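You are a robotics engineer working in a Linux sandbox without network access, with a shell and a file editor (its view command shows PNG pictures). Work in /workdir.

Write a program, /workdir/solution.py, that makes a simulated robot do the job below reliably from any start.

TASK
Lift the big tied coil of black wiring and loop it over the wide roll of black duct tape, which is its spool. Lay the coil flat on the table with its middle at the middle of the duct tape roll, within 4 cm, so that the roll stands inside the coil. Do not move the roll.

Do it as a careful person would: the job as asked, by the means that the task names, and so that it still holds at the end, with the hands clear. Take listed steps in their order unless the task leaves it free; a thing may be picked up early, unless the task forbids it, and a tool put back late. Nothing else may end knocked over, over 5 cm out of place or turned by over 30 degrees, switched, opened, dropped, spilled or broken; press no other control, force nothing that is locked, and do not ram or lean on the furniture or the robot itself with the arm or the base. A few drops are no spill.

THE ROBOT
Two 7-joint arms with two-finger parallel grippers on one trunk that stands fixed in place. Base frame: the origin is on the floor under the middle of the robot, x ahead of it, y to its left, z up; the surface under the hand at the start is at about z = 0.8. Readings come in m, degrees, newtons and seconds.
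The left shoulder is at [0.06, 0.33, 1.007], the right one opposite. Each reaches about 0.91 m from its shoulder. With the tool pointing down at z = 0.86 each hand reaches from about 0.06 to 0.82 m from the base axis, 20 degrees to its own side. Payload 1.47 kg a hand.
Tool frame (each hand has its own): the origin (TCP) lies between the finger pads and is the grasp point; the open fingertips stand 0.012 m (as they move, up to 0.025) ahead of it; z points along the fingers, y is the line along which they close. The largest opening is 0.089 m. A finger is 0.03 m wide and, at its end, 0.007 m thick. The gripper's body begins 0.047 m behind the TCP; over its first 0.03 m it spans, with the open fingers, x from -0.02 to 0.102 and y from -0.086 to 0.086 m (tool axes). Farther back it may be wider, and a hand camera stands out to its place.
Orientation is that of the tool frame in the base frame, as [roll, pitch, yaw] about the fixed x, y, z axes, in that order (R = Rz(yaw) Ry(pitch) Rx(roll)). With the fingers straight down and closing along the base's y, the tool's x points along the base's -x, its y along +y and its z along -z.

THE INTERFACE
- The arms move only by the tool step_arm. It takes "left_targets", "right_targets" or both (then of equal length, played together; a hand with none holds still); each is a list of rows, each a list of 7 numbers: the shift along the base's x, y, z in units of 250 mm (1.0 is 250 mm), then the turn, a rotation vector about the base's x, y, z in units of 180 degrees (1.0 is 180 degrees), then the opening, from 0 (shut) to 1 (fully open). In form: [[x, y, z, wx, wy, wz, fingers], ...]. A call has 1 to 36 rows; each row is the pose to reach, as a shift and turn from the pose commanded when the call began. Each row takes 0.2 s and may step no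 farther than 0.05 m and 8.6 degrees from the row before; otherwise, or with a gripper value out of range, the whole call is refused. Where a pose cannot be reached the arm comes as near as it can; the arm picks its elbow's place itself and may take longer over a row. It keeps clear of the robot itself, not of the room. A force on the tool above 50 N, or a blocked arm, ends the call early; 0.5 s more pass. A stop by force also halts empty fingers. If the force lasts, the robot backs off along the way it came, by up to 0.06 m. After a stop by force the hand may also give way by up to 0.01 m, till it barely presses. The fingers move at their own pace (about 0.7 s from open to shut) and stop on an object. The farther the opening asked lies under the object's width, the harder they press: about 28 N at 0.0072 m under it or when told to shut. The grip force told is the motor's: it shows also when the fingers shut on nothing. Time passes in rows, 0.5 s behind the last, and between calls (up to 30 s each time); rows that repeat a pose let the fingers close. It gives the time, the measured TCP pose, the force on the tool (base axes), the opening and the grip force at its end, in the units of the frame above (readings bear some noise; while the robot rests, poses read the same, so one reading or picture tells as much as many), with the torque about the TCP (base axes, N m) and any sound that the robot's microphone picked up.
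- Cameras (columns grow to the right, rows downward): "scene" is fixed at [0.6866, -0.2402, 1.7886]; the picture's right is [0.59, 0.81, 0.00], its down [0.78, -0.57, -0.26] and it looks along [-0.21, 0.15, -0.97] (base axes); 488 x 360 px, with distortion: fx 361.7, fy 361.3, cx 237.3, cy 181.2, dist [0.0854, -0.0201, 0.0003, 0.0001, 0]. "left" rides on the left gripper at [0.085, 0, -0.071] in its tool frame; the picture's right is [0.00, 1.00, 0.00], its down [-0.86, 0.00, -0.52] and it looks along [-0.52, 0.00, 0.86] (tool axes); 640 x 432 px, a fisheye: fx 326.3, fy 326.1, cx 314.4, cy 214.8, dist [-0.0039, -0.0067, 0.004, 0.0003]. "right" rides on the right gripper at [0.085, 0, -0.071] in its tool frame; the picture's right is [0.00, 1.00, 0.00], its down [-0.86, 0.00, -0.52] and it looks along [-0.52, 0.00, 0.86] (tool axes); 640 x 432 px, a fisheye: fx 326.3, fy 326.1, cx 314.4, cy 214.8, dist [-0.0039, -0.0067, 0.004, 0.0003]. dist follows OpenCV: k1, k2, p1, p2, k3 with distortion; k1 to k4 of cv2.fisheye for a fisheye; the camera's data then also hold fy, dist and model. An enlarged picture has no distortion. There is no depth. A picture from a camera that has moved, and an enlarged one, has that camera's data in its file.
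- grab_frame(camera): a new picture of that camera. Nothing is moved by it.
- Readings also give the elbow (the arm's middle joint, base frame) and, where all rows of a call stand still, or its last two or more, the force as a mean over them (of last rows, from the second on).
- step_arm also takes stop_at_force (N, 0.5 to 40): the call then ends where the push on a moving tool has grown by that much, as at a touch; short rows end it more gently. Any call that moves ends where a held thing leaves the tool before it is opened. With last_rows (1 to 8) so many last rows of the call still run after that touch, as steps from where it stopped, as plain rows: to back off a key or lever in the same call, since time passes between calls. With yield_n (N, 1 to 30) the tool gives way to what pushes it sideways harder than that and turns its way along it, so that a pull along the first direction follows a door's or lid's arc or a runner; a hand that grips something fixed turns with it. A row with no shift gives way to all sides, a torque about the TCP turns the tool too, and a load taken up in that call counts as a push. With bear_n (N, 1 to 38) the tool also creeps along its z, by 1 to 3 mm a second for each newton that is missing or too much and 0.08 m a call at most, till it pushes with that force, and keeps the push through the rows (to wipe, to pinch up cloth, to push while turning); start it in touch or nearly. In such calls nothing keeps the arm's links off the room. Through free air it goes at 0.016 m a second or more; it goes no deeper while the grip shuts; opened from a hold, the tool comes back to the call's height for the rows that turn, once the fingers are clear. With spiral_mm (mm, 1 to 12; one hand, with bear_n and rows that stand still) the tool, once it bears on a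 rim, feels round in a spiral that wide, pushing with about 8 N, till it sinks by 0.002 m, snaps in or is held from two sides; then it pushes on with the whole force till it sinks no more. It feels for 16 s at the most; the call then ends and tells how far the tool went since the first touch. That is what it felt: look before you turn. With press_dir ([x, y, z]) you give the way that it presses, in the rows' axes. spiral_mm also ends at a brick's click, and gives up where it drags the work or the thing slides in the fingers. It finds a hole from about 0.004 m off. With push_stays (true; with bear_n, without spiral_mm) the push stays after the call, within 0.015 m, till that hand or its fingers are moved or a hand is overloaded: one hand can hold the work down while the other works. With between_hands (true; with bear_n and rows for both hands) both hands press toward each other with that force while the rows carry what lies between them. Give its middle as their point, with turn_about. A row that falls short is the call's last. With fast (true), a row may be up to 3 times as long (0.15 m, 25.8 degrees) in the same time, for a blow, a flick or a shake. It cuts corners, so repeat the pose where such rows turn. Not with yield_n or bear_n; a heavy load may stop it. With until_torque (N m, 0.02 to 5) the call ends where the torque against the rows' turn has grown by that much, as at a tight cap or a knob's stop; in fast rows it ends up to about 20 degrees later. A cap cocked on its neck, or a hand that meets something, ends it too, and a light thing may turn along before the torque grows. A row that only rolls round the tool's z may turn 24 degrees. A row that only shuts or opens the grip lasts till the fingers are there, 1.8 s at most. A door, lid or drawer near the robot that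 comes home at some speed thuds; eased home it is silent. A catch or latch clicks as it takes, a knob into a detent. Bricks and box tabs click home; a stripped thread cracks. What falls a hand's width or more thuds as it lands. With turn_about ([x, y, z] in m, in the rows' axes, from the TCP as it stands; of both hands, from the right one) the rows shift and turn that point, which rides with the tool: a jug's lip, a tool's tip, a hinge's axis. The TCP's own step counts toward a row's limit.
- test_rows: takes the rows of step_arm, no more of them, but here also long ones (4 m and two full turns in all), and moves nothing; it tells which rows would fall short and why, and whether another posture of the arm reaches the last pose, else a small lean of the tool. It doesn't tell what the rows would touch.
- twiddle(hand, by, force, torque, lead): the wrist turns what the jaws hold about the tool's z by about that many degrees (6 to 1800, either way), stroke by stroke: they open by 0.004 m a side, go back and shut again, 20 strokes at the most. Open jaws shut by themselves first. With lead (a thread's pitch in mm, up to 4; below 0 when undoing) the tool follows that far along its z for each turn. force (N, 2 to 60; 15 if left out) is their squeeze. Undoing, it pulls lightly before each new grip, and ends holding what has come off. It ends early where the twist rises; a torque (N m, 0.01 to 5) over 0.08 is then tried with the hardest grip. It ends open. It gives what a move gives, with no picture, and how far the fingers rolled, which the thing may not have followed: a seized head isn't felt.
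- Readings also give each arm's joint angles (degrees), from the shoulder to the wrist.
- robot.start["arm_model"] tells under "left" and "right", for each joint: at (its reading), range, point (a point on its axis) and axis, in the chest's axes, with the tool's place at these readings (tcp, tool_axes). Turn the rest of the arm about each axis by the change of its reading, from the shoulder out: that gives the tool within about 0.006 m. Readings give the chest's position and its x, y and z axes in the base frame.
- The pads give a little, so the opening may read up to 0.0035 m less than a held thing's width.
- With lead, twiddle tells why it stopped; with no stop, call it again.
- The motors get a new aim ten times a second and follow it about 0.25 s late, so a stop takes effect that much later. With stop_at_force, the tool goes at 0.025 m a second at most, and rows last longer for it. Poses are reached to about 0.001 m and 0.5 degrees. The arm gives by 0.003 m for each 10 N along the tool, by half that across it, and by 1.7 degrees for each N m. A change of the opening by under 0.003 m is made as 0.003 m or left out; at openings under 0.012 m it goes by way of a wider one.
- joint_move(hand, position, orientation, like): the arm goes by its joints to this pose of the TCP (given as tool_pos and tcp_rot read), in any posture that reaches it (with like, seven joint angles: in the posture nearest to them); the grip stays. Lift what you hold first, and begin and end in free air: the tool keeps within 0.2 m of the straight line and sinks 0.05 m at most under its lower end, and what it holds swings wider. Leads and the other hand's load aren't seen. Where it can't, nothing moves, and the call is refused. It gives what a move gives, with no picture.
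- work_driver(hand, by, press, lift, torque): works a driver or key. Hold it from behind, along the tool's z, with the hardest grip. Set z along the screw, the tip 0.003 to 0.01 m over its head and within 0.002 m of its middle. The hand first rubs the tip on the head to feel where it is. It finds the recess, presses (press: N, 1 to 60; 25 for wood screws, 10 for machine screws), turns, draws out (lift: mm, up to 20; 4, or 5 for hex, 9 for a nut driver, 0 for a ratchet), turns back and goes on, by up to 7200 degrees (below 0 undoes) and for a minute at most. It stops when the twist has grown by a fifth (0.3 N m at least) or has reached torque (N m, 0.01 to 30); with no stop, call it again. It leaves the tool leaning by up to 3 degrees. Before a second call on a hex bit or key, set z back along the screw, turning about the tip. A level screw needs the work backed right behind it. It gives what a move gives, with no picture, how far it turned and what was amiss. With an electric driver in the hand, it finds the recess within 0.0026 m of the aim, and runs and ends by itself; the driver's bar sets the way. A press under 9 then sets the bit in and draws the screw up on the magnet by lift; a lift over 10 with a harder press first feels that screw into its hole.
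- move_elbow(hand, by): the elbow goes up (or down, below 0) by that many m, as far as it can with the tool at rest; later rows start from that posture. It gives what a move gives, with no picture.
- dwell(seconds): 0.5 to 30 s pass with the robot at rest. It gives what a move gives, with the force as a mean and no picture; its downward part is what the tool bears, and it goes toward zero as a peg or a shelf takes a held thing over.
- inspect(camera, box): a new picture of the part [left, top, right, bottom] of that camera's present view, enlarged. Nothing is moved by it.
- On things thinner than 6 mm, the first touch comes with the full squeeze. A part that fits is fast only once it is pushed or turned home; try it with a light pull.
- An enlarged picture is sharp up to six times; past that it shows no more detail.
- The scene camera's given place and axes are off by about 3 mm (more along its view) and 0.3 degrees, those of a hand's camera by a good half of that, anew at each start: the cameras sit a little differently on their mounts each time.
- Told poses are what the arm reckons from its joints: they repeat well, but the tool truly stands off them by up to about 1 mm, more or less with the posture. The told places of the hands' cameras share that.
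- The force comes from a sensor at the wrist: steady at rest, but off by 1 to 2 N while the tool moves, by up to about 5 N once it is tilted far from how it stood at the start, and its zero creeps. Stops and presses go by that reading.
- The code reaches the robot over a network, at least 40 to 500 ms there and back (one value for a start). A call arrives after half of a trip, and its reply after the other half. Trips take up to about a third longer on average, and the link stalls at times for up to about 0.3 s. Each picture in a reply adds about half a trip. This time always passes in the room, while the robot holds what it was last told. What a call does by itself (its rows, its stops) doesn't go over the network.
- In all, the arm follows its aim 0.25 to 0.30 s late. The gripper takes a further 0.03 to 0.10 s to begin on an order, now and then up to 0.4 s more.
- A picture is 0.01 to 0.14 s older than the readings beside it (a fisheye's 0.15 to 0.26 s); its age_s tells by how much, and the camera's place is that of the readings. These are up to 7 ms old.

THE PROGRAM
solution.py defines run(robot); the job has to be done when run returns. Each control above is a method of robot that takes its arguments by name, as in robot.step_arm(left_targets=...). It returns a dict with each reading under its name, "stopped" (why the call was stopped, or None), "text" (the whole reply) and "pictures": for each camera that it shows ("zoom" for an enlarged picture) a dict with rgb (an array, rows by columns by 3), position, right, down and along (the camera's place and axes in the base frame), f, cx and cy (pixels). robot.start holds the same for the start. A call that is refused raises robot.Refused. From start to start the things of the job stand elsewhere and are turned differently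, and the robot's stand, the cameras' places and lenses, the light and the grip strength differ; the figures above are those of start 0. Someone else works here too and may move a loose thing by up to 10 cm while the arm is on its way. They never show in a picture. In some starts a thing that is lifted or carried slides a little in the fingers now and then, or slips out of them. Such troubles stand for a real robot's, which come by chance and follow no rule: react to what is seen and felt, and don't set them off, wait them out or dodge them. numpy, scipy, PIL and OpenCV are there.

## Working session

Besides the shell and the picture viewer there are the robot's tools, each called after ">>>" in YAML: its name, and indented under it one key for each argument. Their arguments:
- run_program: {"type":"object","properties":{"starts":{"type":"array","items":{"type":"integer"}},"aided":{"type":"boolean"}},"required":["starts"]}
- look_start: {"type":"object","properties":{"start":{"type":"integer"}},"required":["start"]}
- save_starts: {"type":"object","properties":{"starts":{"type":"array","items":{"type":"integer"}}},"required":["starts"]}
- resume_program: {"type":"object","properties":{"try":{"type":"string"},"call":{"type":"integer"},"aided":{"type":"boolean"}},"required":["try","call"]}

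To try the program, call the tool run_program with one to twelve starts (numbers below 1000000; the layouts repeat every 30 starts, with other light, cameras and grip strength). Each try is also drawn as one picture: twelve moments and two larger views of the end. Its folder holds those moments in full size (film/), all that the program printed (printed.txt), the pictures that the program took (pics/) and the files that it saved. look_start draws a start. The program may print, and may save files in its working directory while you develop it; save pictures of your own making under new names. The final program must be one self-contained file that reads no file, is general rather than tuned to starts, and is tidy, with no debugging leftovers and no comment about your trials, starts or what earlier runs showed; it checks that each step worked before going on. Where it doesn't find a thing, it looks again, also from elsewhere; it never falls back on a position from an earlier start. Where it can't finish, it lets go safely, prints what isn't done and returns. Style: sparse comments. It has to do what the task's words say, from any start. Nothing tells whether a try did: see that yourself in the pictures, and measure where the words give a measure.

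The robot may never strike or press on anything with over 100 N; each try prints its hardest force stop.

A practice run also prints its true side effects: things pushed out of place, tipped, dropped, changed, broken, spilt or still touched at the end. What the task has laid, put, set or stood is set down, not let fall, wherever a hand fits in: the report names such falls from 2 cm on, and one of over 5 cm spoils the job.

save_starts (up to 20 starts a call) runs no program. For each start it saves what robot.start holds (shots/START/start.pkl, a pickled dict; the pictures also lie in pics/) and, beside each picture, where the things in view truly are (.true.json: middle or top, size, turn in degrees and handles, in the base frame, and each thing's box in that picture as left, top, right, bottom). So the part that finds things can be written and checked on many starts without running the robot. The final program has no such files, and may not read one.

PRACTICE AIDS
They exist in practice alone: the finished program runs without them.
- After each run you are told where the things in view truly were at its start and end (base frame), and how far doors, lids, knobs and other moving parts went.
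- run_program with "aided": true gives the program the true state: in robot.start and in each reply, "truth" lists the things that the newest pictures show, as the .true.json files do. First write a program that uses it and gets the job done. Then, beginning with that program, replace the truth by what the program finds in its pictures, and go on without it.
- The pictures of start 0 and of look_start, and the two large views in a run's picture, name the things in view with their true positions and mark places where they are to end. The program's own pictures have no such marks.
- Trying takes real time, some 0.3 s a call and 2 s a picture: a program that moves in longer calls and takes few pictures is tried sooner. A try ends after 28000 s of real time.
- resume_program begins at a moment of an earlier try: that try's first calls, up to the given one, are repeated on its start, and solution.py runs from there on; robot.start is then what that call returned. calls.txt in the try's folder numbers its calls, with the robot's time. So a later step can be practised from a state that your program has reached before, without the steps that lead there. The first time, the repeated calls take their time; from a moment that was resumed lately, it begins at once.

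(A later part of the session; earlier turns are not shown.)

>>> run_program:
  starts: [18,2,20,23,7,1]
  aided: true

```text
start 18: the program ran to its end; ended at 82 s after 55 calls; force stops 0; side effects: none; picture: runs/030_start18/film.png
truly, at the start (base frame, m): wiring loom middle [0.7, 0.005, 0.818], turned -90.0 degrees; table edge strip top [0.37, -0.35, 0.8], turned -90.0 degrees; duct tape middle [0.417, -0.15, 0.824], turned -90.0 degrees; clip jaw lever middle [0.635, -0.21, 0.804], turned to -0.0 degrees (shut 0.0, open 26.0); crocodile clip middle [0.635, -0.223, 0.804], turned -90.0 degrees; clip jaw lever middle [0.67, -0.204, 0.804], turned to -0.0 degrees (shut 0.0, open 26.0)
truly, at the end (base frame, m): wiring loom middle [0.448, -0.146, 0.818], turned -92.0 degrees; table edge strip top [0.37, -0.35, 0.8], turned -90.0 degrees; duct tape middle [0.417, -0.15, 0.824], turned -90.0 degrees; crocodile clip middle [0.635, -0.223, 0.804], turned -90.0 degrees; clip jaw lever middle [0.635, -0.21, 0.804], turned to -0.0 degrees (shut 0.0, open 26.0); two-clip lead middle [0.654, -0.323, 0.802]; clip jaw lever middle [0.67, -0.204, 0.804], turned to -0.0 degrees (shut 0.0, open 26.0); two-clip lead middle [0.661, -0.325, 0.803]; crocodile clip middle [0.676, -0.213, 0.804], turned -90.0 degrees; A15 big round plug middle [0.694, -0.236, 0.809], turned 5.0 degrees; A15 unit injector lead middle [0.695, -0.329, 0.804]; A14 big round plug middle [0.72, -0.239, 0.809], turned -1.0 degrees; two-clip lead housing middle [0.651, -0.434, 0.808], turned -179.0 degrees; A14 unit pump lead middle [0.727, -0.328, 0.804]; sensor lead housing middle [0.743, -0.254, 0.807], turned -4.0 degrees; sensor lead middle [0.738, -0.349, 0.804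]
truly, parts that move: clip jaw lever turns from 0 (shut) to 26 (open) degrees: -0 at the start, -0 to -0 on the way, -0 at the end; clip jaw lever turns from 0 (shut) to 26 (open) degrees: -0 at the start, -0 to -0 on the way, -0 at the end
SCENARIO elbow []
elbow [0.3259, -0.1969, 1.0179] [34.1, 94.5, -131.3, 46.5, 135.3, 105.5, -45.7]
Setting the coil down: an arm could not follow.
elbow [0.1813, -0.2081, 1.25] [59.6, 28.5, -55.1, 101.1, 21.8, 67.1, -47.6]
Done: the coil lies flat around the roll, their middles 3.0 cm apart.

start 2: the program ran to its end; ended at 94 s after 56 calls; force stops 0; side effects: none; picture: runs/030_start2/film.png
truly, at the start (base frame, m): wiring loom middle [0.7, 0.005, 0.818], turned -90.0 degrees; table edge strip top [0.37, -0.35, 0.8], turned -90.0 degrees; duct tape middle [0.413, -0.017, 0.824], turned -90.0 degrees; clip jaw lever middle [0.635, -0.21, 0.804], turned to -0.0 degrees (shut 0.0, open 26.0); crocodile clip middle [0.635, -0.223, 0.804], turned -90.0 degrees; clip jaw lever middle [0.67, -0.204, 0.804], turned to -0.0 degrees (shut 0.0, open 26.0); crocodile clip middle [0.676, -0.213, 0.804], turned -90.0 degrees; two-clip lead middle [0.654, -0.323, 0.802]; two-clip lead middle [0.661, -0.325, 0.803]; A15 big round plug middle [0.694, -0.236, 0.809], turned 5.0 degrees; A14 big round plug middle [0.72, -0.239, 0.809], turned -1.0 degrees; A15 unit injector lead middle [0.695, -0.329, 0.804]; two-clip lead housing middle [0.651, -0.434, 0.808], turned -179.0 degrees; sensor lead housing middle [0.743, -0.254, 0.807], turned -4.0 degrees; A14 unit pump lead middle [0.727, -0.328, 0.804]; A12 grey plug middle [0.768, -0.243, 0.807], turned 20.0 degrees
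truly, at the end (base frame, m): wiring loom middle [0.443, -0.012, 0.818], turned -89.0 degrees; table edge strip top [0.37, -0.35, 0.8], turned -90.0 degrees; duct tape middle [0.413, -0.017, 0.824], turned -90.0 degrees; clip jaw lever middle [0.635, -0.21, 0.804], turned to -0.0 degrees (shut 0.0, open 26.0); crocodile clip middle [0.635, -0.223, 0.804], turned -90.0 degrees; clip jaw lever middle [0.67, -0.204, 0.804], turned to -0.0 degrees (shut 0.0, open 26.0); crocodile clip middle [0.676, -0.213, 0.804], turned -90.0 degrees; A15 big round plug middle [0.694, -0.236, 0.809], turned 5.0 degrees; A14 big round plug middle [0.72, -0.239, 0.809], turned -1.0 degrees; two-clip lead middle [0.654, -0.323, 0.802]; two-clip lead middle [0.661, -0.325, 0.803]; sensor lead housing middle [0.743, -0.254, 0.807], turned -4.0 degrees; A12 grey plug middle [0.768, -0.243, 0.807], turned 20.0 degrees; A15 unit injector lead middle [0.695, -0.329, 0.804]; A11 pale grey plug middle [0.797, -0.229, 0.807], turned 29.0 degrees; A14 unit pump lead middle [0.727, -0.328, 0.804]
truly, parts that move: clip jaw lever turns from 0 (shut) to 26 (open) degrees: -0 at the start, -0 to -0 on the way, -0 at the end; clip jaw lever turns from 0 (shut) to 26 (open) degrees: -0 at the start, -0 to -0 on the way, -0 at the end
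SCENARIO spread [0.006]
Setting the coil down: spread.
Done: the coil lies flat around the roll, their middles 3.0 cm apart.

start 20: the program ran to its end; ended at 76 s after 53 calls; force stops 0; side effects: none; picture: runs/030_start20/film.png
truly, at the start (base frame, m): wiring loom middle [0.693, -0.01, 0.818], turned 89.0 degrees; table edge strip top [0.37, -0.4, 0.8], turned -90.0 degrees; duct tape middle [0.448, -0.005, 0.824], turned -90.0 degrees; clip jaw lever middle [0.635, -0.26, 0.804], turned to -0.0 degrees (shut 0.0, open 26.0); crocodile clip middle [0.635, -0.273, 0.804], turned -90.0 degrees; clip jaw lever middle [0.669, -0.254, 0.804], turned to -0.0 degrees (shut 0.0, open 26.0)
truly, at the end (base frame, m): wiring loom middle [0.415, -0.012, 0.818], turned 90.0 degrees; table edge strip top [0.37, -0.4, 0.8], turned -90.0 degrees; duct tape middle [0.442, -0.008, 0.824], turned -89.0 degrees; clip jaw lever middle [0.635, -0.26, 0.804], turned to -0.0 degrees (shut 0.0, open 26.0); crocodile clip middle [0.635, -0.273, 0.804], turned -90.0 degrees; clip jaw lever middle [0.669, -0.254, 0.804], turned to -0.0 degrees (shut 0.0, open 26.0); crocodile clip middle [0.676, -0.263, 0.804], turned -90.0 degrees; A15 big round plug middle [0.694, -0.286, 0.809], turned 5.0 degrees; A14 big round plug middle [0.72, -0.289, 0.809], turned -1.0 degrees; sensor lead housing middle [0.743, -0.304, 0.807], turned -4.0 degrees; two-clip lead middle [0.654, -0.373, 0.802]; two-clip lead middle [0.661, -0.375, 0.803]; A12 grey plug middle [0.768, -0.293, 0.807], turned 20.0 degrees; A11 pale grey plug middle [0.797, -0.279, 0.807], turned 29.0 degrees; A15 unit injector lead middle [0.695, -0.379, 0.804]; A14 unit pump lead middle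 [0.727, -0.378, 0.804]
truly, parts that move: clip jaw lever turns from 0 (shut) to 26 (open) degrees: -0 at the start, -0 to -0 on the way, -0 at the end; clip jaw lever turns from 0 (shut) to 26 (open) degrees: -0 at the start, -0 to -0 on the way, -0 at the end; clip jaw lever turns from 0 (shut) to 26 (open) degrees: -0 at the start, -0 to -0 on the way, -0 at the end
SCENARIO drop ['left', 0.11]
Setting the coil down: made to slip.
Done: the coil lies flat around the roll, their middles 2.9 cm apart.

start 23: the program ran to its end; ended at 105 s after 78 calls; force stops 0; side effects: none; picture: runs/030_start23/film.png
truly, at the start (base frame, m): wiring loom middle [0.675, 0.009, 0.818], turned 90.0 degrees; table edge strip top [0.37, -0.35, 0.8], turned -90.0 degrees; duct tape middle [0.436, 0.068, 0.824], turned -90.0 degrees; clip jaw lever middle [0.635, -0.21, 0.804], turned to -0.0 degrees (shut 0.0, open 26.0); crocodile clip middle [0.635, -0.223, 0.804], turned -90.0 degrees; clip jaw lever middle [0.67, -0.204, 0.804], turned to -0.0 degrees (shut 0.0, open 26.0); crocodile clip middle [0.676, -0.213, 0.804], turned -90.0 degrees
truly, at the end (base frame, m): wiring loom middle [0.405, 0.066, 0.818], turned 86.0 degrees; table edge strip top [0.37, -0.35, 0.8], turned -90.0 degrees; duct tape middle [0.433, 0.068, 0.824], turned -89.0 degrees; clip jaw lever middle [0.635, -0.21, 0.804], turned to -0.0 degrees (shut 0.0, open 26.0); crocodile clip middle [0.635, -0.223, 0.804], turned -90.0 degrees; clip jaw lever middle [0.67, -0.204, 0.804], turned to -0.0 degrees (shut 0.0, open 26.0); crocodile clip middle [0.676, -0.213, 0.804], turned -90.0 degrees; A15 big round plug middle [0.694, -0.236, 0.809], turned 5.0 degrees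; A14 big round plug middle [0.72, -0.239, 0.809], turned -1.0 degrees; sensor lead housing middle [0.743, -0.254, 0.807], turned -4.0 degrees; two-clip lead middle [0.654, -0.323, 0.802]; two-clip lead middle [0.661, -0.325, 0.803]; A12 grey plug middle [0.768, -0.243, 0.807], turned 20.0 degrees; A11 pale grey plug middle [0.797, -0.229, 0.807], turned 29.0 degrees; A15 unit injector lead middle [0.695, -0.329, 0.804]; A14 unit pump lead middle [0.727, -0.328, 0.804]
truly, parts that move: clip jaw lever turns from 0 (shut) to 26 (open) degrees: -0 at the start, -0 to -0 on the way, -0 at the end; clip jaw lever turns from 0 (shut) to 26 (open) degrees: -0 at the start, -0 to -0 on the way, -0 at the end
SCENARIO drop ['left', 0.09]
Setting the coil down: the right hand has no hold on the coil.
Setting the coil down: made to slip.
Done: the coil lies flat around the roll, their middles 2.9 cm apart.

start 7: the program ran to its end; ended at 102 s after 74 calls; force stops 0; side effects: none; picture: runs/030_start7/film.png
truly, at the start (base frame, m): wiring loom middle [0.716, -0.043, 0.818], turned -1.0 degrees; table edge strip top [0.42, -0.4, 0.8], turned -90.0 degrees; duct tape middle [0.465, -0.003, 0.824], turned -90.0 degrees; clip jaw lever middle [0.685, -0.26, 0.804], turned to -0.0 degrees (shut 0.0, open 26.0); crocodile clip middle [0.685, -0.273, 0.804], turned -90.0 degrees; clip jaw lever middle [0.719, -0.254, 0.804], turned to -0.0 degrees (shut 0.0, open 26.0); crocodile clip middle [0.726, -0.263, 0.804], turned -90.0 degrees; two-clip lead middle [0.704, -0.373, 0.802]; A15 big round plug middle [0.744, -0.286, 0.809], turned 5.0 degrees; two-clip lead middle [0.711, -0.375, 0.803]; kit tray middle [0.74, 0.37, 0.817], turned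 -90.0 degrees
truly, at the end (base frame, m): wiring loom middle [0.461, 0.023, 0.818], turned 1.0 degrees; table edge strip top [0.42, -0.4, 0.8], turned -90.0 degrees; duct tape middle [0.464, -0.004, 0.824], turned -91.0 degrees; kit tray middle [0.74, 0.37, 0.817], turned -90.0 degrees; clip jaw lever middle [0.685, -0.26, 0.804], turned to -0.0 degrees (shut 0.0, open 26.0); clip jaw lever middle [0.719, -0.254, 0.804], turned to -0.0 degrees (shut 0.0, open 26.0); crocodile clip middle [0.685, -0.273, 0.804], turned -90.0 degrees; crocodile clip middle [0.726, -0.263, 0.804], turned -90.0 degrees; A15 big round plug middle [0.744, -0.286, 0.809], turned 5.0 degrees
truly, parts that move: clip jaw lever turns from 0 (shut) to 26 (open) degrees: -0 at the start, -0 to -0 on the way, -0 at the end; clip jaw lever turns from 0 (shut) to 26 (open) degrees: -0 at the start, -0 to -0 on the way, -0 at the end
SCENARIO drop ['left', 0.13]
Setting the coil down: the left hand has no hold on the coil.
Setting the coil down: made to slip.
Done: the coil lies flat around the roll, their middles 2.8 cm apart.

start 1: the program ran to its end; ended at 71 s after 53 calls; force stops 0; side effects: none; picture: runs/030_start1/film.png
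truly, at the start (base frame, m): wiring loom middle [0.7, -0.045, 0.818], turned -90.0 degrees; table edge strip top [0.37, -0.4, 0.8], turned -90.0 degrees; duct tape middle [0.45, -0.017, 0.824], turned -90.0 degrees; clip jaw lever middle [0.635, -0.26, 0.804], turned to -0.0 degrees (shut 0.0, open 26.0); crocodile clip middle [0.635, -0.273, 0.804], turned -90.0 degrees; clip jaw lever middle [0.669, -0.254, 0.804], turned to -0.0 degrees (shut 0.0, open 26.0); crocodile clip middle [0.676, -0.263, 0.804], turned -90.0 degrees; two-clip lead middle [0.654, -0.373, 0.802]; A15 big round plug middle [0.694, -0.286, 0.809], turned 5.0 degrees; two-clip lead middle [0.661, -0.375, 0.803]; A14 big round plug middle [0.72, -0.289, 0.809], turned -1.0 degrees; A15 unit injector lead middle [0.695, -0.379, 0.804]
truly, at the end (base frame, m): wiring loom middle [0.48, -0.012, 0.818], turned -88.0 degrees; table edge strip top [0.37, -0.4, 0.8], turned -90.0 degrees; duct tape middle [0.45, -0.018, 0.824], turned -89.0 degrees; clip jaw lever middle [0.635, -0.26, 0.804], turned to -0.0 degrees (shut 0.0, open 26.0); crocodile clip middle [0.635, -0.273, 0.804], turned -90.0 degrees; clip jaw lever middle [0.669, -0.254, 0.804], turned to -0.0 degrees (shut 0.0, open 26.0); crocodile clip middle [0.676, -0.263, 0.804], turned -90.0 degrees; A15 big round plug middle [0.694, -0.286, 0.809], turned 5.0 degrees; A14 big round plug middle [0.72, -0.289, 0.809], turned -1.0 degrees; sensor lead housing middle [0.743, -0.304, 0.807], turned -4.0 degrees; A12 grey plug middle [0.768, -0.293, 0.807], turned 20.0 degrees; two-clip lead middle [0.654, -0.373, 0.802]; two-clip lead middle [0.661, -0.375, 0.803]; A11 pale grey plug middle [0.797, -0.279, 0.807], turned 29.0 degrees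; A15 unit injector lead middle [0.695, -0.379, 0.804]; A10 orange-sealed plug middle [0.82, -0.285, 0.806], turned 21.0 degrees
truly, parts that move: clip jaw lever turns from 0 (shut) to 26 (open) degrees: -0 at the start, -0 to -0 on the way, -0 at the end; clip jaw lever turns from 0 (shut) to 26 (open) degrees: -0 at the start, -0 to -0 on the way, -0 at the end
SCENARIO drop ['right', 0.1]
Setting the coil down: made to slip.
Done: the coil lies flat around the roll, their middles 3.0 cm apart.
```

```bash
cd /workdir && cp main.py solution.py && sh() { grep '^#' runs/030_start$1/log.txt | awk -v a=$2 -v b=$3 '{n=substr($1,2)+0} n>=a&&n<=b' | tr -s ' ' | sed 's/ g[0-9-]*//g; s/the force on the tool ch.*/F/' ; echo; }; sh 18 15 26; sh 2 18 27; sh 23 15 23; sh 7 15 22; grep -c "force on the tool" runs/030_start*/log.txt
```

```text
#15 t28.2 [597.1 115.4 825.3] F[0.8 -0.2 2.0] w26.4 | [ 777.2 -101.1 828.3] F[-2.9 1.2 1.4] w25.7 T[0.702 0.005 0.818] y0 t0 R[0.417 -0.15] y-90 
#16 t30.1 [596.6 115.6 892.2] F[2.1 -1.1 -5.1] w26.4 | [ 776.7 -101.5 893.5] F[-2.4 1.2 -2.7] w25.7 T[0.701 0.005 0.884] y0 t0 R[0.417 -0.15] y-90 
#20 t40.8 [408.9 6. 892.9] F[1.1 -0.7 -4.6] w26.4 | [ 583. -216. 893.7] F[-1.0 0.7 -3.4] w24.8 T[0.51 -0.107 0.885] y-2 t0 R[0.417 -0.15] y-90 in row 6 (right hand): F
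#21 t44.1 [408.3 6.1 849.5] F[-1.1 -0.8 -1.9] w26.7 | [ 583. -215.8 849.6] F[-0.4 0.7 -3.8] w24.8 T[0.511 -0.106 0.841] y-1 t12 R[0.417 -0.15] y-90 in row 14 (left hand): F
#22 t46.0 [408.9 6.2 849.7] F[-0.2 -0.1 -0.4] w38.7 | [ 583.3 -216.1 849.2] F[0.1 -0.1 -0.1] w37.2 T[0.512 -0.107 0.839] y-1 t11 R[0.417 -0.15] y-90 
#23 t47.8 [408.8 6.8 968.9] F[-0.1 0.0 -0.1] w38.7 | [ 582.5 -216.6 969.7] F[0.2 -0.4 -0.3] w37.2 T[0.512 -0.107 0.839] y-1 t11 R[0.417 -0.15] y-90 

#19 t35.7 [595.4 116.8 831.6] F[0.3 0.8 -4.3] w26.4 | [776.3 -99.5 835.8] F[-0.8 -0.4 -2.7] w25.6 T[0.7 0.006 0.824] y0 t0 R[0.413 -0.017] y-90 
#20 t37.6 [593.5 118.1 835.5] F[10.8 -7.6 -6.0] w26.4 | [777. -96.6 836.4] F[-10.6 8.0 -1.5] w25.6 T[0.699 0.008 0.826] y0 t1 R[0.413 -0.017] y-90 
#21 t38.9 [593.8 118.1 828.1] F[10.2 -7.3 -5.1] w26.4 | [777.7 -96.4 830.3] F[-11.0 8.3 0.4] w25.6 T[0.7 0.008 0.82] y1 t1 R[0.413 -0.017] y-90 
#22 t40.6 [593.3 117.9 828. ] F[0.2 0.5 -0.1] w38.1 | [777.8 -96.7 830.6] F[0.0 0.0 0.3] w37.1 T[0.7 0.008 0.818] y0 t0 R[0.413 -0.017] y-90 
#23 t43.2 [589.9 123.1 965. ] F[0.5 0.6 -0.1] w38.1 | [ 782.1 -107.5 893.4] F[-0.3 0.1 0.4] w37.1 T[0.7 0.008 0.818] y0 t0 R[0.413 -0.017] y-90 

#15 t25.7 [598.3 120. 891.4] F[0.3 -0.7 -5.6] w23.1 | [779.1 -98.8 895.7] F[0.0 -0.5 0.3] w0.0 T[0.667 0.009 0.854] y177 t13 R[0.436 0.068] y-90 in row 6 (right hand): the held thing left the 
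#16 t29.6 [598. 120.6 826. ] F[-3.1 1.6 -1.9] w23.7 | [779. -98.7 895.8] F[-0.1 -0.7 0.3] w0.0 T[0.668 0.009 0.819] y178 t0 R[0.436 0.068] y-90 
#17 t30.6 [598.5 119.8 825.3] F[0.1 0.1 -0.2] w35.1 | [779. -98.7 895.7] F[-0.1 -0.5 0.0] w12.0 T[0.668 0.009 0.818] y178 t0 R[0.436 0.068] y-90 
#18 t32.8 [597.8 120.4 964.8] F[-0.3 -0.3 -0.5] w35.1 | [779.3 -98.9 910.3] F[0.3 -0.7 0.0] w12.0 T[0.668 0.009 0.818] y178 t0 R[0.436 0.068] y-90 
#23 t37.0 [597.2 123.4 894.6] F[-0.2 0.0 -0.5] w48.1 | [ 766.4 -104. 895.7] F[0.5 -0.4 -0.2] w48.1 T[0.653 0.07 0.818] y177 t0 R[0.436 0.068] y-90 

#15 t28.0 [825. 31.8 897.1] F[-0.2 -1.3 0.6] w0.0 | [ 602.5 -143.5 891.4] F[-0.1 1.0 -4.1] w25.3 T[0.714 -0.041 0.849] y90 t14 R[0.465 -0.003] y-90 in row 6 (left hand): the held thing left the t 
#16 t32.0 [824.9 31.8 897.2] F[-0.4 -1.4 0.1] w0.0 | [ 602.2 -144.5 826.5] F[-2.5 -3.1 -0.5] w26.0 T[0.715 -0.041 0.818] y90 t0 R[0.465 -0.003] y-90 
#17 t34.1 [824.9 31.8 897.1] F[-0.3 -1.4 0.1] w12.0 | [ 602.2 -144.3 826.8] F[0.1 -0.1 -0.1] w38.4 T[0.715 -0.041 0.818] y90 t0 R[0.465 -0.003] y-90 
#18 t36.3 [825.2 32. 942. ] F[-0.1 -1.5 -0.1] w12.0 | [ 602.4 -144.1 965.6] F[0.1 0.1 -0.2] w38.4 T[0.715 -0.041 0.818] y90 t0 R[0.465 -0.003] y-90 

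runs/030_start1/log.txt:4
runs/030_start18/log.txt:4
runs/030_start2/log.txt:5
runs/030_start20/log.txt:5
runs/030_start23/log.txt:7
runs/030_start7/log.txt:7
```

```bash
cd /workdir && cp main.py main_v6.py && cmp main.py solution.py && md5sum solution.py
```

```text
8f6afdfb71735016ab025e122e88839a  solution.py
```

>>> run_program:
  starts: [300018,300050,300084,300097,300143,300164,300197,300232,300265,300296,300327,300359]
  aided: false

```text
start 300018: the program ran to its end; ended at 59 s after 31 calls; force stops 0; side effects: none; picture: runs/031_start300018/film.png
truly, at the start (base frame, m): wiring loom middle [0.7, 0.005, 0.818], turned -90.0 degrees; table edge strip top [0.37, -0.35, 0.8], turned -90.0 degrees; duct tape middle [0.417, -0.15, 0.824], turned -90.0 degrees; clip jaw lever middle [0.635, -0.21, 0.804], turned to -0.0 degrees (shut 0.0, open 26.0); crocodile clip middle [0.635, -0.223, 0.804], turned -90.0 degrees; clip jaw lever middle [0.67, -0.204, 0.804], turned to -0.0 degrees (shut 0.0, open 26.0)
truly, at the end (base frame, m): wiring loom middle [0.448, -0.145, 0.818], turned -90.0 degrees; table edge strip top [0.37, -0.35, 0.8], turned -90.0 degrees; duct tape middle [0.417, -0.15, 0.824], turned -90.0 degrees; crocodile clip middle [0.635, -0.223, 0.804], turned -90.0 degrees; clip jaw lever middle [0.635, -0.21, 0.804], turned to -0.0 degrees (shut 0.0, open 26.0); two-clip lead middle [0.654, -0.323, 0.802]; clip jaw lever middle [0.67, -0.204, 0.804], turned to -0.0 degrees (shut 0.0, open 26.0); crocodile clip middle [0.676, -0.213, 0.804], turned -90.0 degrees; two-clip lead middle [0.661, -0.325, 0.803]; A15 big round plug middle [0.694, -0.236, 0.809], turned 5.0 degrees; A15 unit injector lead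 middle [0.695, -0.329, 0.804]; A14 big round plug middle [0.72, -0.239, 0.809], turned -1.0 degrees; A14 unit pump lead middle [0.727, -0.328, 0.804]; sensor lead housing middle [0.743, -0.254, 0.807], turned -4.0 degrees; two-clip lead housing middle [0.651, -0.434, 0.808], turned -179.0 degrees; sensor lead middle [0.738, -0.349, 0.804]
truly, parts that move: clip jaw lever turns from 0 (shut) to 26 (open) degrees: -0 at the start, -0 to -0 on the way, -0 at the end; clip jaw lever turns from 0 (shut) to 26 (open) degrees: -0 at the start, -0 to -0 on the way, -0 at the end
Done: the coil lies flat around the roll, their middles 3.1 cm apart.

start 300050: the program ran to its end; ended at 53 s after 30 calls; force stops 0; side effects: none; picture: runs/031_start300050/film.png
truly, at the start (base frame, m): wiring loom middle [0.693, -0.01, 0.818], turned 89.0 degrees; table edge strip top [0.37, -0.4, 0.8], turned -90.0 degrees; duct tape middle [0.448, -0.005, 0.824], turned -90.0 degrees; clip jaw lever middle [0.635, -0.26, 0.804], turned to -0.0 degrees (shut 0.0, open 26.0); crocodile clip middle [0.635, -0.273, 0.804], turned -90.0 degrees; clip jaw lever middle [0.67, -0.254, 0.804], turned to -0.0 degrees (shut 0.0, open 26.0); crocodile clip middle [0.676, -0.263, 0.804], turned -90.0 degrees
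truly, at the end (base frame, m): wiring loom middle [0.419, -0.008, 0.818], turned 89.0 degrees; table edge strip top [0.37, -0.4, 0.8], turned -90.0 degrees; duct tape middle [0.448, -0.005, 0.824], turned -90.0 degrees; clip jaw lever middle [0.635, -0.26, 0.804], turned to -0.0 degrees (shut 0.0, open 26.0); crocodile clip middle [0.635, -0.273, 0.804], turned -90.0 degrees; clip jaw lever middle [0.67, -0.254, 0.804], turned to -0.0 degrees (shut 0.0, open 26.0); crocodile clip middle [0.676, -0.263, 0.804], turned -90.0 degrees; A15 big round plug middle [0.694, -0.286, 0.809], turned 5.0 degrees; A14 big round plug middle [0.72, -0.289, 0.809], turned -1.0 degrees; sensor lead housing middle [0.743, -0.304, 0.807], turned -4.0 degrees; two-clip lead middle [0.654, -0.373, 0.802]; A12 grey plug middle [0.768, -0.292, 0.807], turned 20.0 degrees; two-clip lead middle [0.661, -0.375, 0.803]; A11 pale grey plug middle [0.797, -0.279, 0.807], turned 29.0 degrees; A15 unit injector lead middle [0.695, -0.378, 0.804]; A14 unit pump lead middle [0.727, -0.378, 0.804]
truly, parts that move: clip jaw lever turns from 0 (shut) to 26 (open) degrees: -0 at the start, -0 to -0 on the way, -0 at the end; clip jaw lever turns from 0 (shut) to 26 (open) degrees: -0 at the start, -0 to -0 on the way, -0 at the end; clip jaw lever turns from 0 (shut) to 26 (open) degrees: -0 at the start, -0 to -0 on the way, -0 at the end
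Done: the coil lies flat around the roll, their middles 2.9 cm apart.

start 300084: the program ran to its end; ended at 49 s after 30 calls; force stops 0; side effects: none; picture: runs/031_start300084/film.png
truly, at the start (base frame, m): wiring loom middle [0.7, 0.005, 0.818], turned -90.0 degrees; table edge strip top [0.37, -0.35, 0.8], turned -90.0 degrees; duct tape middle [0.424, -0.182, 0.824], turned -90.0 degrees; crocodile clip middle [0.635, -0.223, 0.804], turned -90.0 degrees; clip jaw lever middle [0.635, -0.21, 0.804], turned to -0.0 degrees (shut 0.0, open 26.0); two-clip lead middle [0.654, -0.323, 0.802]; two-clip lead middle [0.661, -0.325, 0.803]; clip jaw lever middle [0.67, -0.204, 0.804], turned to -0.0 degrees (shut 0.0, open 26.0); crocodile clip middle [0.676, -0.213, 0.804], turned -90.0 degrees; A15 big round plug middle [0.694, -0.236, 0.809], turned 5.0 degrees; A15 unit injector lead middle [0.695, -0.329, 0.804]; two-clip lead housing middle [0.651, -0.434, 0.808], turned -179.0 degrees; A14 big round plug middle [0.72, -0.239, 0.809], turned -1.0 degrees; A14 unit pump lead middle [0.727, -0.328, 0.804]; A15 lead housing middle [0.687, -0.428, 0.808], turned -180.0 degrees; sensor lead housing middle [0.743, -0.254, 0.807], turned -4.0 degrees
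truly, at the end (base frame, m): wiring loom middle [0.454, -0.177, 0.818], turned -90.0 degrees; table edge strip top [0.37, -0.35, 0.8], turned -90.0 degrees; duct tape middle [0.424, -0.182, 0.824], turned -90.0 degrees; crocodile clip middle [0.635, -0.223, 0.804], turned -90.0 degrees; clip jaw lever middle [0.635, -0.21, 0.804], turned to -0.0 degrees (shut 0.0, open 26.0); two-clip lead middle [0.654, -0.323, 0.802]; two-clip lead middle [0.661, -0.325, 0.803]; clip jaw lever middle [0.67, -0.204, 0.804], turned to -0.0 degrees (shut 0.0, open 26.0); crocodile clip middle [0.676, -0.213, 0.804], turned -90.0 degrees; A15 big round plug middle [0.694, -0.236, 0.809], turned 5.0 degrees; A15 unit injector lead middle [0.695, -0.329, 0.804]; two-clip lead housing middle [0.651, -0.434, 0.808], turned -179.0 degrees; A14 big round plug middle [0.72, -0.239, 0.809], turned -1.0 degrees; A14 unit pump lead middle [0.727, -0.328, 0.804]; sensor lead housing middle [0.743, -0.254, 0.807], turned -4.0 degrees; A15 lead housing middle [0.687, -0.428, 0.808], turned -180.0 degrees
truly, parts that move: clip jaw lever turns from 0 (shut) to 26 (open) degrees: -0 at the start, -0 to -0 on the way, -0 at the end; clip jaw lever turns from 0 (shut) to 26 (open) degrees: -0 at the start, -0 to -0 on the way, -0 at the end
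Done: the coil lies flat around the roll, their middles 2.9 cm apart.

start 300097: the program ran to its end; ended at 55 s after 31 calls; force stops 0; side effects: none; picture: runs/031_start300097/film.png
truly, at the start (base frame, m): wiring loom middle [0.716, -0.043, 0.818], turned -1.0 degrees; table edge strip top [0.42, -0.4, 0.8], turned -90.0 degrees; duct tape middle [0.465, -0.003, 0.824], turned -90.0 degrees; kit tray middle [0.74, 0.37, 0.817], turned -90.0 degrees
truly, at the end (base frame, m): wiring loom middle [0.461, 0.026, 0.818], turned -1.0 degrees; table edge strip top [0.42, -0.4, 0.8], turned -90.0 degrees; duct tape middle [0.465, -0.003, 0.824], turned -90.0 degrees; kit tray middle [0.74, 0.37, 0.817], turned -90.0 degrees; clip jaw lever middle [0.685, -0.26, 0.804], turned to -0.0 degrees (shut 0.0, open 26.0); clip jaw lever middle [0.719, -0.254, 0.804], turned to -0.0 degrees (shut 0.0, open 26.0); crocodile clip middle [0.685, -0.273, 0.804], turned -90.0 degrees; crocodile clip middle [0.726, -0.263, 0.804], turned -90.0 degrees
truly, parts that move: clip jaw lever turns from 0 (shut) to 26 (open) degrees: -0 at the start, -0 to -0 on the way, -0 at the end; clip jaw lever turns from 0 (shut) to 26 (open) degrees: -0 at the start, -0 to -0 on the way, -0 at the end
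Done: the coil lies flat around the roll, their middles 3.0 cm apart.

start 300143: the program ran to its end; ended at 55 s after 30 calls; force stops 0; side effects: none; picture: runs/031_start300143/film.png
truly, at the start (base frame, m): wiring loom middle [0.675, 0.009, 0.818], turned 90.0 degrees; table edge strip top [0.37, -0.35, 0.8], turned -90.0 degrees; duct tape middle [0.436, 0.068, 0.824], turned -90.0 degrees; clip jaw lever middle [0.635, -0.21, 0.804], turned to -0.0 degrees (shut 0.0, open 26.0); crocodile clip middle [0.635, -0.223, 0.804], turned -90.0 degrees; clip jaw lever middle [0.67, -0.204, 0.804], turned to -0.0 degrees (shut 0.0, open 26.0); kit tray middle [0.69, 0.42, 0.817], turned -90.0 degrees; crocodile clip middle [0.676, -0.213, 0.804], turned -90.0 degrees
truly, at the end (base frame, m): wiring loom middle [0.408, 0.064, 0.818], turned 90.0 degrees; table edge strip top [0.37, -0.35, 0.8], turned -90.0 degrees; duct tape middle [0.436, 0.068, 0.824], turned -90.0 degrees; clip jaw lever middle [0.635, -0.21, 0.804], turned to -0.0 degrees (shut 0.0, open 26.0); crocodile clip middle [0.635, -0.223, 0.804], turned -90.0 degrees; clip jaw lever middle [0.67, -0.204, 0.804], turned to -0.0 degrees (shut 0.0, open 26.0); crocodile clip middle [0.676, -0.213, 0.804], turned -90.0 degrees; A15 big round plug middle [0.694, -0.236, 0.809], turned 5.0 degrees; A14 big round plug middle [0.72, -0.239, 0.809], turned -1.0 degrees; sensor lead housing middle [0.743, -0.254, 0.807], turned -4.0 degrees; two-clip lead middle [0.654, -0.323, 0.802]; A12 grey plug middle [0.768, -0.242, 0.807], turned 20.0 degrees; two-clip lead middle [0.661, -0.325, 0.803]; A11 pale grey plug middle [0.797, -0.229, 0.807], turned 29.0 degrees; A15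 unit injector lead middle [0.695, -0.328, 0.804]; A14 unit pump lead middle [0.727, -0.328, 0.804]
truly, parts that move: clip jaw lever turns from 0 (shut) to 26 (open) degrees: -0 at the start, -0 to -0 on the way, -0 at the end; clip jaw lever turns from 0 (shut) to 26 (open) degrees: -0 at the start, -0 to -0 on the way, -0 at the end
Done: the coil lies flat around the roll, their middles 2.9 cm apart.

start 300164: the program ran to its end; ended at 51 s after 30 calls; force stops 0; side effects: none; picture: runs/031_start300164/film.png
truly, at the start (base frame, m): wiring loom middle [0.75, 0.005, 0.818], turned -90.0 degrees; table edge strip top [0.42, -0.35, 0.8], turned -90.0 degrees; duct tape middle [0.461, -0.081, 0.824], turned -90.0 degrees; clip jaw lever middle [0.685, -0.21, 0.804], turned to -0.0 degrees (shut 0.0, open 26.0); crocodile clip middle [0.685, -0.223, 0.804], turned -90.0 degrees; clip jaw lever middle [0.72, -0.204, 0.804], turned to -0.0 degrees (shut 0.0, open 26.0); crocodile clip middle [0.726, -0.213, 0.804], turned -90.0 degrees; two-clip lead middle [0.704, -0.323, 0.802]; A15 big round plug middle [0.744, -0.236, 0.809], turned 5.0 degrees; two-clip lead middle [0.711, -0.325, 0.803]; A14 big round plug middle [0.77, -0.239, 0.809], turned -1.0 degrees; A15 unit injector lead middle [0.745, -0.329, 0.804]; sensor lead housing middle [0.793, -0.254, 0.807], turned -4.0 degrees; two-clip lead housing middle [0.701, -0.434, 0.808], turned -179.0 degrees; A14 unit pump lead middle [0.777, -0.328, 0.804]; A12 grey plug middle [0.818, -0.243, 0.807], turned 20.0 degrees
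truly, at the end (base frame, m): wiring loom middle [0.491, -0.076, 0.818], turned -90.0 degrees; table edge strip top [0.42, -0.35, 0.8], turned -90.0 degrees; duct tape middle [0.461, -0.081, 0.824], turned -90.0 degrees; clip jaw lever middle [0.685, -0.21, 0.804], turned to -0.0 degrees (shut 0.0, open 26.0); crocodile clip middle [0.685, -0.223, 0.804], turned -90.0 degrees; clip jaw lever middle [0.72, -0.204, 0.804], turned to -0.0 degrees (shut 0.0, open 26.0); crocodile clip middle [0.726, -0.213, 0.804], turned -90.0 degrees; A15 big round plug middle [0.744, -0.236, 0.809], turned 5.0 degrees; two-clip lead middle [0.704, -0.323, 0.802]; two-clip lead middle [0.711, -0.325, 0.803]; A14 big round plug middle [0.77, -0.239, 0.809], turned -1.0 degrees; A15 unit injector lead middle [0.745, -0.329, 0.804]; sensor lead housing middle [0.793, -0.254, 0.807], turned -4.0 degrees; A12 grey plug middle [0.818, -0.243, 0.807], turned 20.0 degrees; A14 unit pump lead middle [0.777, -0.328, 0.804]; sensor lead middle [0.788, -0.349, 0.804]
truly, parts that move: clip jaw lever turns from 0 (shut) to 26 (open) degrees: -0 at the start, -0 to -0 on the way, -0 at the end; clip jaw lever turns from 0 (shut) to 26 (open) degrees: -0 at the start, -0 to -0 on the way, -0 at the end
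Done: the coil lies flat around the roll, their middles 3.0 cm apart.

start 300197: the program ran to its end; ended at 54 s after 31 calls; force stops 0; side effects: none; picture: runs/031_start300197/film.png
truly, at the start (base frame, m): wiring loom middle [0.75, 0.005, 0.818], turned -90.0 degrees; table edge strip top [0.42, -0.35, 0.8], turned -90.0 degrees; duct tape middle [0.512, 0.087, 0.824], turned -90.0 degrees; clip jaw lever middle [0.685, -0.21, 0.804], turned to -0.0 degrees (shut 0.0, open 26.0); crocodile clip middle [0.685, -0.223, 0.804], turned -90.0 degrees
truly, at the end (base frame, m): wiring loom middle [0.542, 0.092, 0.818], turned -88.0 degrees; table edge strip top [0.42, -0.35, 0.8], turned -90.0 degrees; duct tape middle [0.512, 0.087, 0.824], turned -90.0 degrees; clip jaw lever middle [0.685, -0.21, 0.804], turned to -0.0 degrees (shut 0.0, open 26.0); clip jaw lever middle [0.72, -0.204, 0.804], turned to -0.0 degrees (shut 0.0, open 26.0); crocodile clip middle [0.685, -0.223, 0.804], turned -90.0 degrees; crocodile clip middle [0.726, -0.213, 0.804], turned -90.0 degrees; A15 big round plug middle [0.744, -0.236, 0.809], turned 5.0 degrees; A14 big round plug middle [0.77, -0.239, 0.809], turned -1.0 degrees; sensor lead housing middle [0.793, -0.254, 0.807], turned -4.0 degrees; A12 grey plug middle [0.818, -0.243, 0.807], turned 20.0 degrees; A11 pale grey plug middle [0.847, -0.229, 0.807], turned 29.0 degrees; two-clip lead middle [0.704, -0.323, 0.802]; two-clip lead middle [0.711, -0.325, 0.803]; A10 orange-sealed plug middle [0.87, -0.235, 0.806], turned 21.0 degrees; A15 unit injector lead middle [0.745, -0.329, 0.804]
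truly, parts that move: clip jaw lever turns from 0 (shut) to 26 (open) degrees: -0 at the start, -0 to -0 on the way, -0 at the end; clip jaw lever turns from 0 (shut) to 26 (open) degrees: -0 at the start, -0 to -0 on the way, -0 at the end; clip jaw lever turns from 0 (shut) to 26 (open) degrees: -0 at the start, -0 to -0 on the way, -0 at the end
Done: the coil lies flat around the roll, their middles 3.0 cm apart.

start 300232: the program ran to its end; ended at 59 s after 31 calls; force stops 0; side effects: none; picture: runs/031_start300232/film.png
truly, at the start (base frame, m): wiring loom middle [0.75, 0.005, 0.818], turned -90.0 degrees; table edge strip top [0.42, -0.35, 0.8], turned -90.0 degrees; duct tape middle [0.479, -0.012, 0.824], turned -90.0 degrees; clip jaw lever middle [0.685, -0.21, 0.804], turned to -0.0 degrees (shut 0.0, open 26.0); crocodile clip middle [0.685, -0.223, 0.804], turned -90.0 degrees
truly, at the end (base frame, m): wiring loom middle [0.507, -0.008, 0.818], turned -89.0 degrees; table edge strip top [0.42, -0.35, 0.8], turned -90.0 degrees; duct tape middle [0.479, -0.012, 0.824], turned -90.0 degrees; clip jaw lever middle [0.685, -0.21, 0.804], turned to -0.0 degrees (shut 0.0, open 26.0); crocodile clip middle [0.685, -0.223, 0.804], turned -90.0 degrees; clip jaw lever middle [0.72, -0.204, 0.804], turned to -0.0 degrees (shut 0.0, open 26.0); crocodile clip middle [0.726, -0.213, 0.804], turned -90.0 degrees; A15 big round plug middle [0.744, -0.236, 0.809], turned 5.0 degrees; A14 big round plug middle [0.77, -0.239, 0.809], turned -1.0 degrees; two-clip lead middle [0.704, -0.323, 0.802]; two-clip lead middle [0.711, -0.325, 0.803]; sensor lead housing middle [0.793, -0.254, 0.807], turned -4.0 degrees; A12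 grey plug middle [0.818, -0.243, 0.807], turned 20.0 degrees; A15 unit injector lead middle [0.745, -0.329, 0.804]; A11 pale grey plug middle [0.847, -0.229, 0.807], turned 29.0 degrees; A14 unit pump lead middle [0.777, -0.328, 0.804]
truly, parts that move: clip jaw lever turns from 0 (shut) to 26 (open) degrees: -0 at the start, -0 to -0 on the way, -0 at the end; clip jaw lever turns from 0 (shut) to 26 (open) degrees: -0 at the start, -0 to -0 on the way, -0 at the end; clip jaw lever turns from 0 (shut) to 26 (open) degrees: -0 at the start, -0 to -0 on the way, -0 at the end
Done: the coil lies flat around the roll, their middles 2.8 cm apart.

start 300265: the program ran to its end; ended at 55 s after 32 calls; force stops 0; side effects: none; picture: runs/031_start300265/film.png
truly, at the start (base frame, m): wiring loom middle [0.7, 0.005, 0.818], turned -90.0 degrees; table edge strip top [0.37, -0.35, 0.8], turned -90.0 degrees; duct tape middle [0.411, -0.121, 0.824], turned -90.0 degrees; clip jaw lever middle [0.635, -0.21, 0.804], turned to -0.0 degrees (shut 0.0, open 26.0); crocodile clip middle [0.635, -0.223, 0.804], turned -90.0 degrees; kit tray middle [0.69, 0.42, 0.817], turned -90.0 degrees; clip jaw lever middle [0.67, -0.204, 0.804], turned to -0.0 degrees (shut 0.0, open 26.0)
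truly, at the end (base frame, m): wiring loom middle [0.44, -0.115, 0.818], turned -90.0 degrees; table edge strip top [0.37, -0.35, 0.8], turned -90.0 degrees; duct tape middle [0.411, -0.121, 0.824], turned -90.0 degrees; crocodile clip middle [0.635, -0.223, 0.804], turned -90.0 degrees; clip jaw lever middle [0.635, -0.21, 0.804], turned to -0.0 degrees (shut 0.0, open 26.0); clip jaw lever middle [0.67, -0.204, 0.804], turned to -0.0 degrees (shut 0.0, open 26.0); crocodile clip middle [0.676, -0.213, 0.804], turned -90.0 degrees; two-clip lead middle [0.654, -0.323, 0.802]; A15 big round plug middle [0.694, -0.236, 0.809], turned 5.0 degrees; two-clip lead middle [0.661, -0.325, 0.803]; A14 big round plug middle [0.72, -0.239, 0.809], turned -1.0 degrees; A15 unit injector lead middle [0.695, -0.329, 0.804]; sensor lead housing middle [0.743, -0.254, 0.807], turned -4.0 degrees; A14 unit pump lead middle [0.727, -0.328, 0.804]; two-clip lead housing middle [0.651, -0.434, 0.808], turned -179.0 degrees; A12 grey plug middle [0.768, -0.243, 0.807], turned 20.0 degrees
truly, parts that move: clip jaw lever turns from 0 (shut) to 26 (open) degrees: -0 at the start, -0 to -0 on the way, -0 at the end; clip jaw lever turns from 0 (shut) to 26 (open) degrees: -0 at the start, -0 to -0 on the way, -0 at the end
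Done: the coil lies flat around the roll, their middles 2.8 cm apart.

start 300296: the program ran to its end; ended at 50 s after 30 calls; force stops 0; side effects: none; picture: runs/031_start300296/film.png
truly, at the start (base frame, m): wiring loom middle [0.75, 0.005, 0.818], turned -90.0 degrees; table edge strip top [0.42, -0.35, 0.8], turned -90.0 degrees; duct tape middle [0.474, -0.12, 0.824], turned -90.0 degrees; clip jaw lever middle [0.685, -0.21, 0.804], turned to -0.0 degrees (shut 0.0, open 26.0); crocodile clip middle [0.685, -0.223, 0.804], turned -90.0 degrees; clip jaw lever middle [0.72, -0.204, 0.804], turned to -0.0 degrees (shut 0.0, open 26.0); crocodile clip middle [0.726, -0.213, 0.804], turned -90.0 degrees; two-clip lead middle [0.704, -0.323, 0.802]; A15 big round plug middle [0.744, -0.236, 0.809], turned 5.0 degrees; two-clip lead middle [0.711, -0.325, 0.803]; A14 big round plug middle [0.77, -0.239, 0.809], turned -1.0 degrees; A15 unit injector lead middle [0.745, -0.329, 0.804]; two-clip lead housing middle [0.701, -0.434, 0.808], turned -179.0 degrees; sensor lead housing middle [0.793, -0.254, 0.807], turned -4.0 degrees
truly, at the end (base frame, m): wiring loom middle [0.505, -0.114, 0.818], turned -90.0 degrees; table edge strip top [0.42, -0.35, 0.8], turned -90.0 degrees; crocodile clip middle [0.685, -0.223, 0.804], turned -90.0 degrees; clip jaw lever middle [0.685, -0.21, 0.804], turned to -0.0 degrees (shut 0.0, open 26.0); duct tape middle [0.474, -0.12, 0.824], turned -90.0 degrees; clip jaw lever middle [0.72, -0.204, 0.804], turned to -0.0 degrees (shut 0.0, open 26.0); crocodile clip middle [0.726, -0.213, 0.804], turned -90.0 degrees; A15 big round plug middle [0.744, -0.236, 0.809], turned 5.0 degrees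; two-clip lead middle [0.704, -0.323, 0.802]; two-clip lead middle [0.711, -0.325, 0.803]; A14 big round plug middle [0.77, -0.239, 0.809], turned -1.0 degrees; A15 unit injector lead middle [0.745, -0.329, 0.804]; sensor lead housing middle [0.793, -0.254, 0.807], turned -4.0 degrees; A14 unit pump lead middle [0.777, -0.328, 0.804]; A12 grey plug middle [0.818, -0.243, 0.807], turned 20.0 degrees; two-clip lead housing middle [0.701, -0.434, 0.808], turned -179.0 degrees
truly, parts that move: clip jaw lever turns from 0 (shut) to 26 (open) degrees: -0 at the start, -0 to -0 on the way, -0 at the end; clip jaw lever turns from 0 (shut) to 26 (open) degrees: -0 at the start, -0 to -0 on the way, -0 at the end
Done: the coil lies flat around the roll, their middles 3.0 cm apart.

start 300327: the program ran to its end; ended at 50 s after 30 calls; force stops 0; side effects: none; picture: runs/031_start300327/film.png
truly, at the start (base frame, m): wiring loom middle [0.65, 0.055, 0.818], turned -90.0 degrees; table edge strip top [0.32, -0.3, 0.8], turned -90.0 degrees; duct tape middle [0.367, -0.066, 0.824], turned -90.0 degrees; clip jaw lever middle [0.585, -0.16, 0.804], turned to -0.0 degrees (shut 0.0, open 26.0); crocodile clip middle [0.585, -0.173, 0.804], turned -90.0 degrees; clip jaw lever middle [0.62, -0.154, 0.804], turned to -0.0 degrees (shut 0.0, open 26.0); crocodile clip middle [0.626, -0.163, 0.804], turned -90.0 degrees; A15 big round plug middle [0.644, -0.186, 0.809], turned 5.0 degrees; two-clip lead middle [0.604, -0.273, 0.802]; two-clip lead middle [0.611, -0.275, 0.803]; A14 big round plug middle [0.67, -0.189, 0.809], turned -1.0 degrees; A15 unit injector lead middle [0.645, -0.279, 0.804]; sensor lead housing middle [0.693,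 -0.204, 0.807], turned -4.0 degrees; A14 unit pump lead middle [0.677, -0.278, 0.804]; A12 grey plug middle [0.718, -0.193, 0.807], turned 20.0 degrees; two-clip lead housing middle [0.601, -0.384, 0.808], turned -179.0 degrees
truly, at the end (base frame, m): wiring loom middle [0.397, -0.061, 0.818], turned -90.0 degrees; table edge strip top [0.32, -0.3, 0.8], turned -90.0 degrees; clip jaw lever middle [0.585, -0.16, 0.804], turned to -0.0 degrees (shut 0.0, open 26.0); crocodile clip middle [0.585, -0.173, 0.804], turned -90.0 degrees; duct tape middle [0.367, -0.066, 0.824], turned -90.0 degrees; clip jaw lever middle [0.62, -0.154, 0.804], turned to -0.0 degrees (shut 0.0, open 26.0); crocodile clip middle [0.626, -0.163, 0.804], turned -90.0 degrees; A15 big round plug middle [0.644, -0.186, 0.809], turned 5.0 degrees; two-clip lead middle [0.604, -0.273, 0.802]; two-clip lead middle [0.611, -0.275, 0.803]; A14 big round plug middle [0.67, -0.189, 0.809], turned -1.0 degrees; A15 unit injector lead middle [0.645, -0.279, 0.804]; sensor lead housing middle [0.693, -0.204, 0.807], turned -4.0 degrees; A14 unit pump lead middle [0.677, -0.278, 0.804]; A12 grey plug middle [0.718, -0.193, 0.807], turned 20.0 degrees; two-clip lead housing middle [0.601, -0.384, 0.808], turned -179.0 degrees
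truly, parts that move: clip jaw lever turns from 0 (shut) to 26 (open) degrees: -0 at the start, -0 to -0 on the way, -0 at the end; clip jaw lever turns from 0 (shut) to 26 (open) degrees: -0 at the start, -0 to -0 on the way, -0 at the end
Done: the coil lies flat around the roll, their middles 2.9 cm apart.

start 300359: the program ran to its end; ended at 96 s after 69 calls; force stops 0; side effects: none; picture: runs/031_start300359/film.png
truly, at the start (base frame, m): wiring loom middle [0.65, -0.045, 0.818], turned -90.0 degrees; table edge strip top [0.32, -0.4, 0.8], turned -90.0 degrees; duct tape middle [0.374, -0.148, 0.824], turned -90.0 degrees; clip jaw lever middle [0.585, -0.26, 0.804], turned to -0.0 degrees (shut 0.0, open 26.0); crocodile clip middle [0.585, -0.273, 0.804], turned -90.0 degrees; clip jaw lever middle [0.619, -0.254, 0.804], turned to -0.0 degrees (shut 0.0, open 26.0); crocodile clip middle [0.626, -0.263, 0.804], turned -90.0 degrees; A15 big round plug middle [0.644, -0.286, 0.809], turned 5.0 degrees; two-clip lead middle [0.604, -0.373, 0.802]; two-clip lead middle [0.611, -0.375, 0.803]; A14 big round plug middle [0.67, -0.289, 0.809], turned -1.0 degrees; A15 unit injector lead middle [0.645, -0.379, 0.804]; sensor lead housing middle [0.693, -0.304, 0.807], turned -4.0 degrees; kit tray middle [0.64, 0.37, 0.817], turned -90.0 degrees; A12 grey plug middle [0.718, -0.293, 0.807], turned 20.0 degrees; A14 unit pump lead middle [0.677, -0.378, 0.804]
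truly, at the end (base frame, m): wiring loom middle [0.404, -0.142, 0.818], turned -90.0 degrees; table edge strip top [0.32, -0.4, 0.8], turned -90.0 degrees; duct tape middle [0.374, -0.148, 0.824], turned -90.0 degrees; clip jaw lever middle [0.585, -0.26, 0.804], turned to -0.0 degrees (shut 0.0, open 26.0); crocodile clip middle [0.585, -0.273, 0.804], turned -90.0 degrees; clip jaw lever middle [0.619, -0.254, 0.804], turned to -0.0 degrees (shut 0.0, open 26.0); crocodile clip middle [0.626, -0.263, 0.804], turned -90.0 degrees; A15 big round plug middle [0.644, -0.286, 0.809], turned 5.0 degrees; two-clip lead middle [0.604, -0.373, 0.802]; two-clip lead middle [0.611, -0.375, 0.803]; A14 big round plug middle [0.67, -0.289, 0.809], turned -1.0 degrees; A15 unit injector lead middle [0.645, -0.379, 0.804]; sensor lead housing middle [0.693, -0.304, 0.807], turned -4.0 degrees; A14 unit pump lead middle [0.677, -0.378, 0.804]; A12 grey plug middle [0.718, -0.293, 0.807], turned 20.0 degrees; sensor lead middle [0.688, -0.399, 0.804]
truly, parts that move: clip jaw lever turns from 0 (shut) to 26 (open) degrees: -0 at the start, -0 to -0 on the way, -0 at the end; clip jaw lever turns from 0 (shut) to 26 (open) degrees: -0 at the start, -0 to -0 on the way, -0 at the end
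Setting the coil down: the right hand has no hold on the coil.
Setting the coil down: the right hand has no hold on the coil.
Done: the coil lies flat around the roll, their middles 2.9 cm apart.
```

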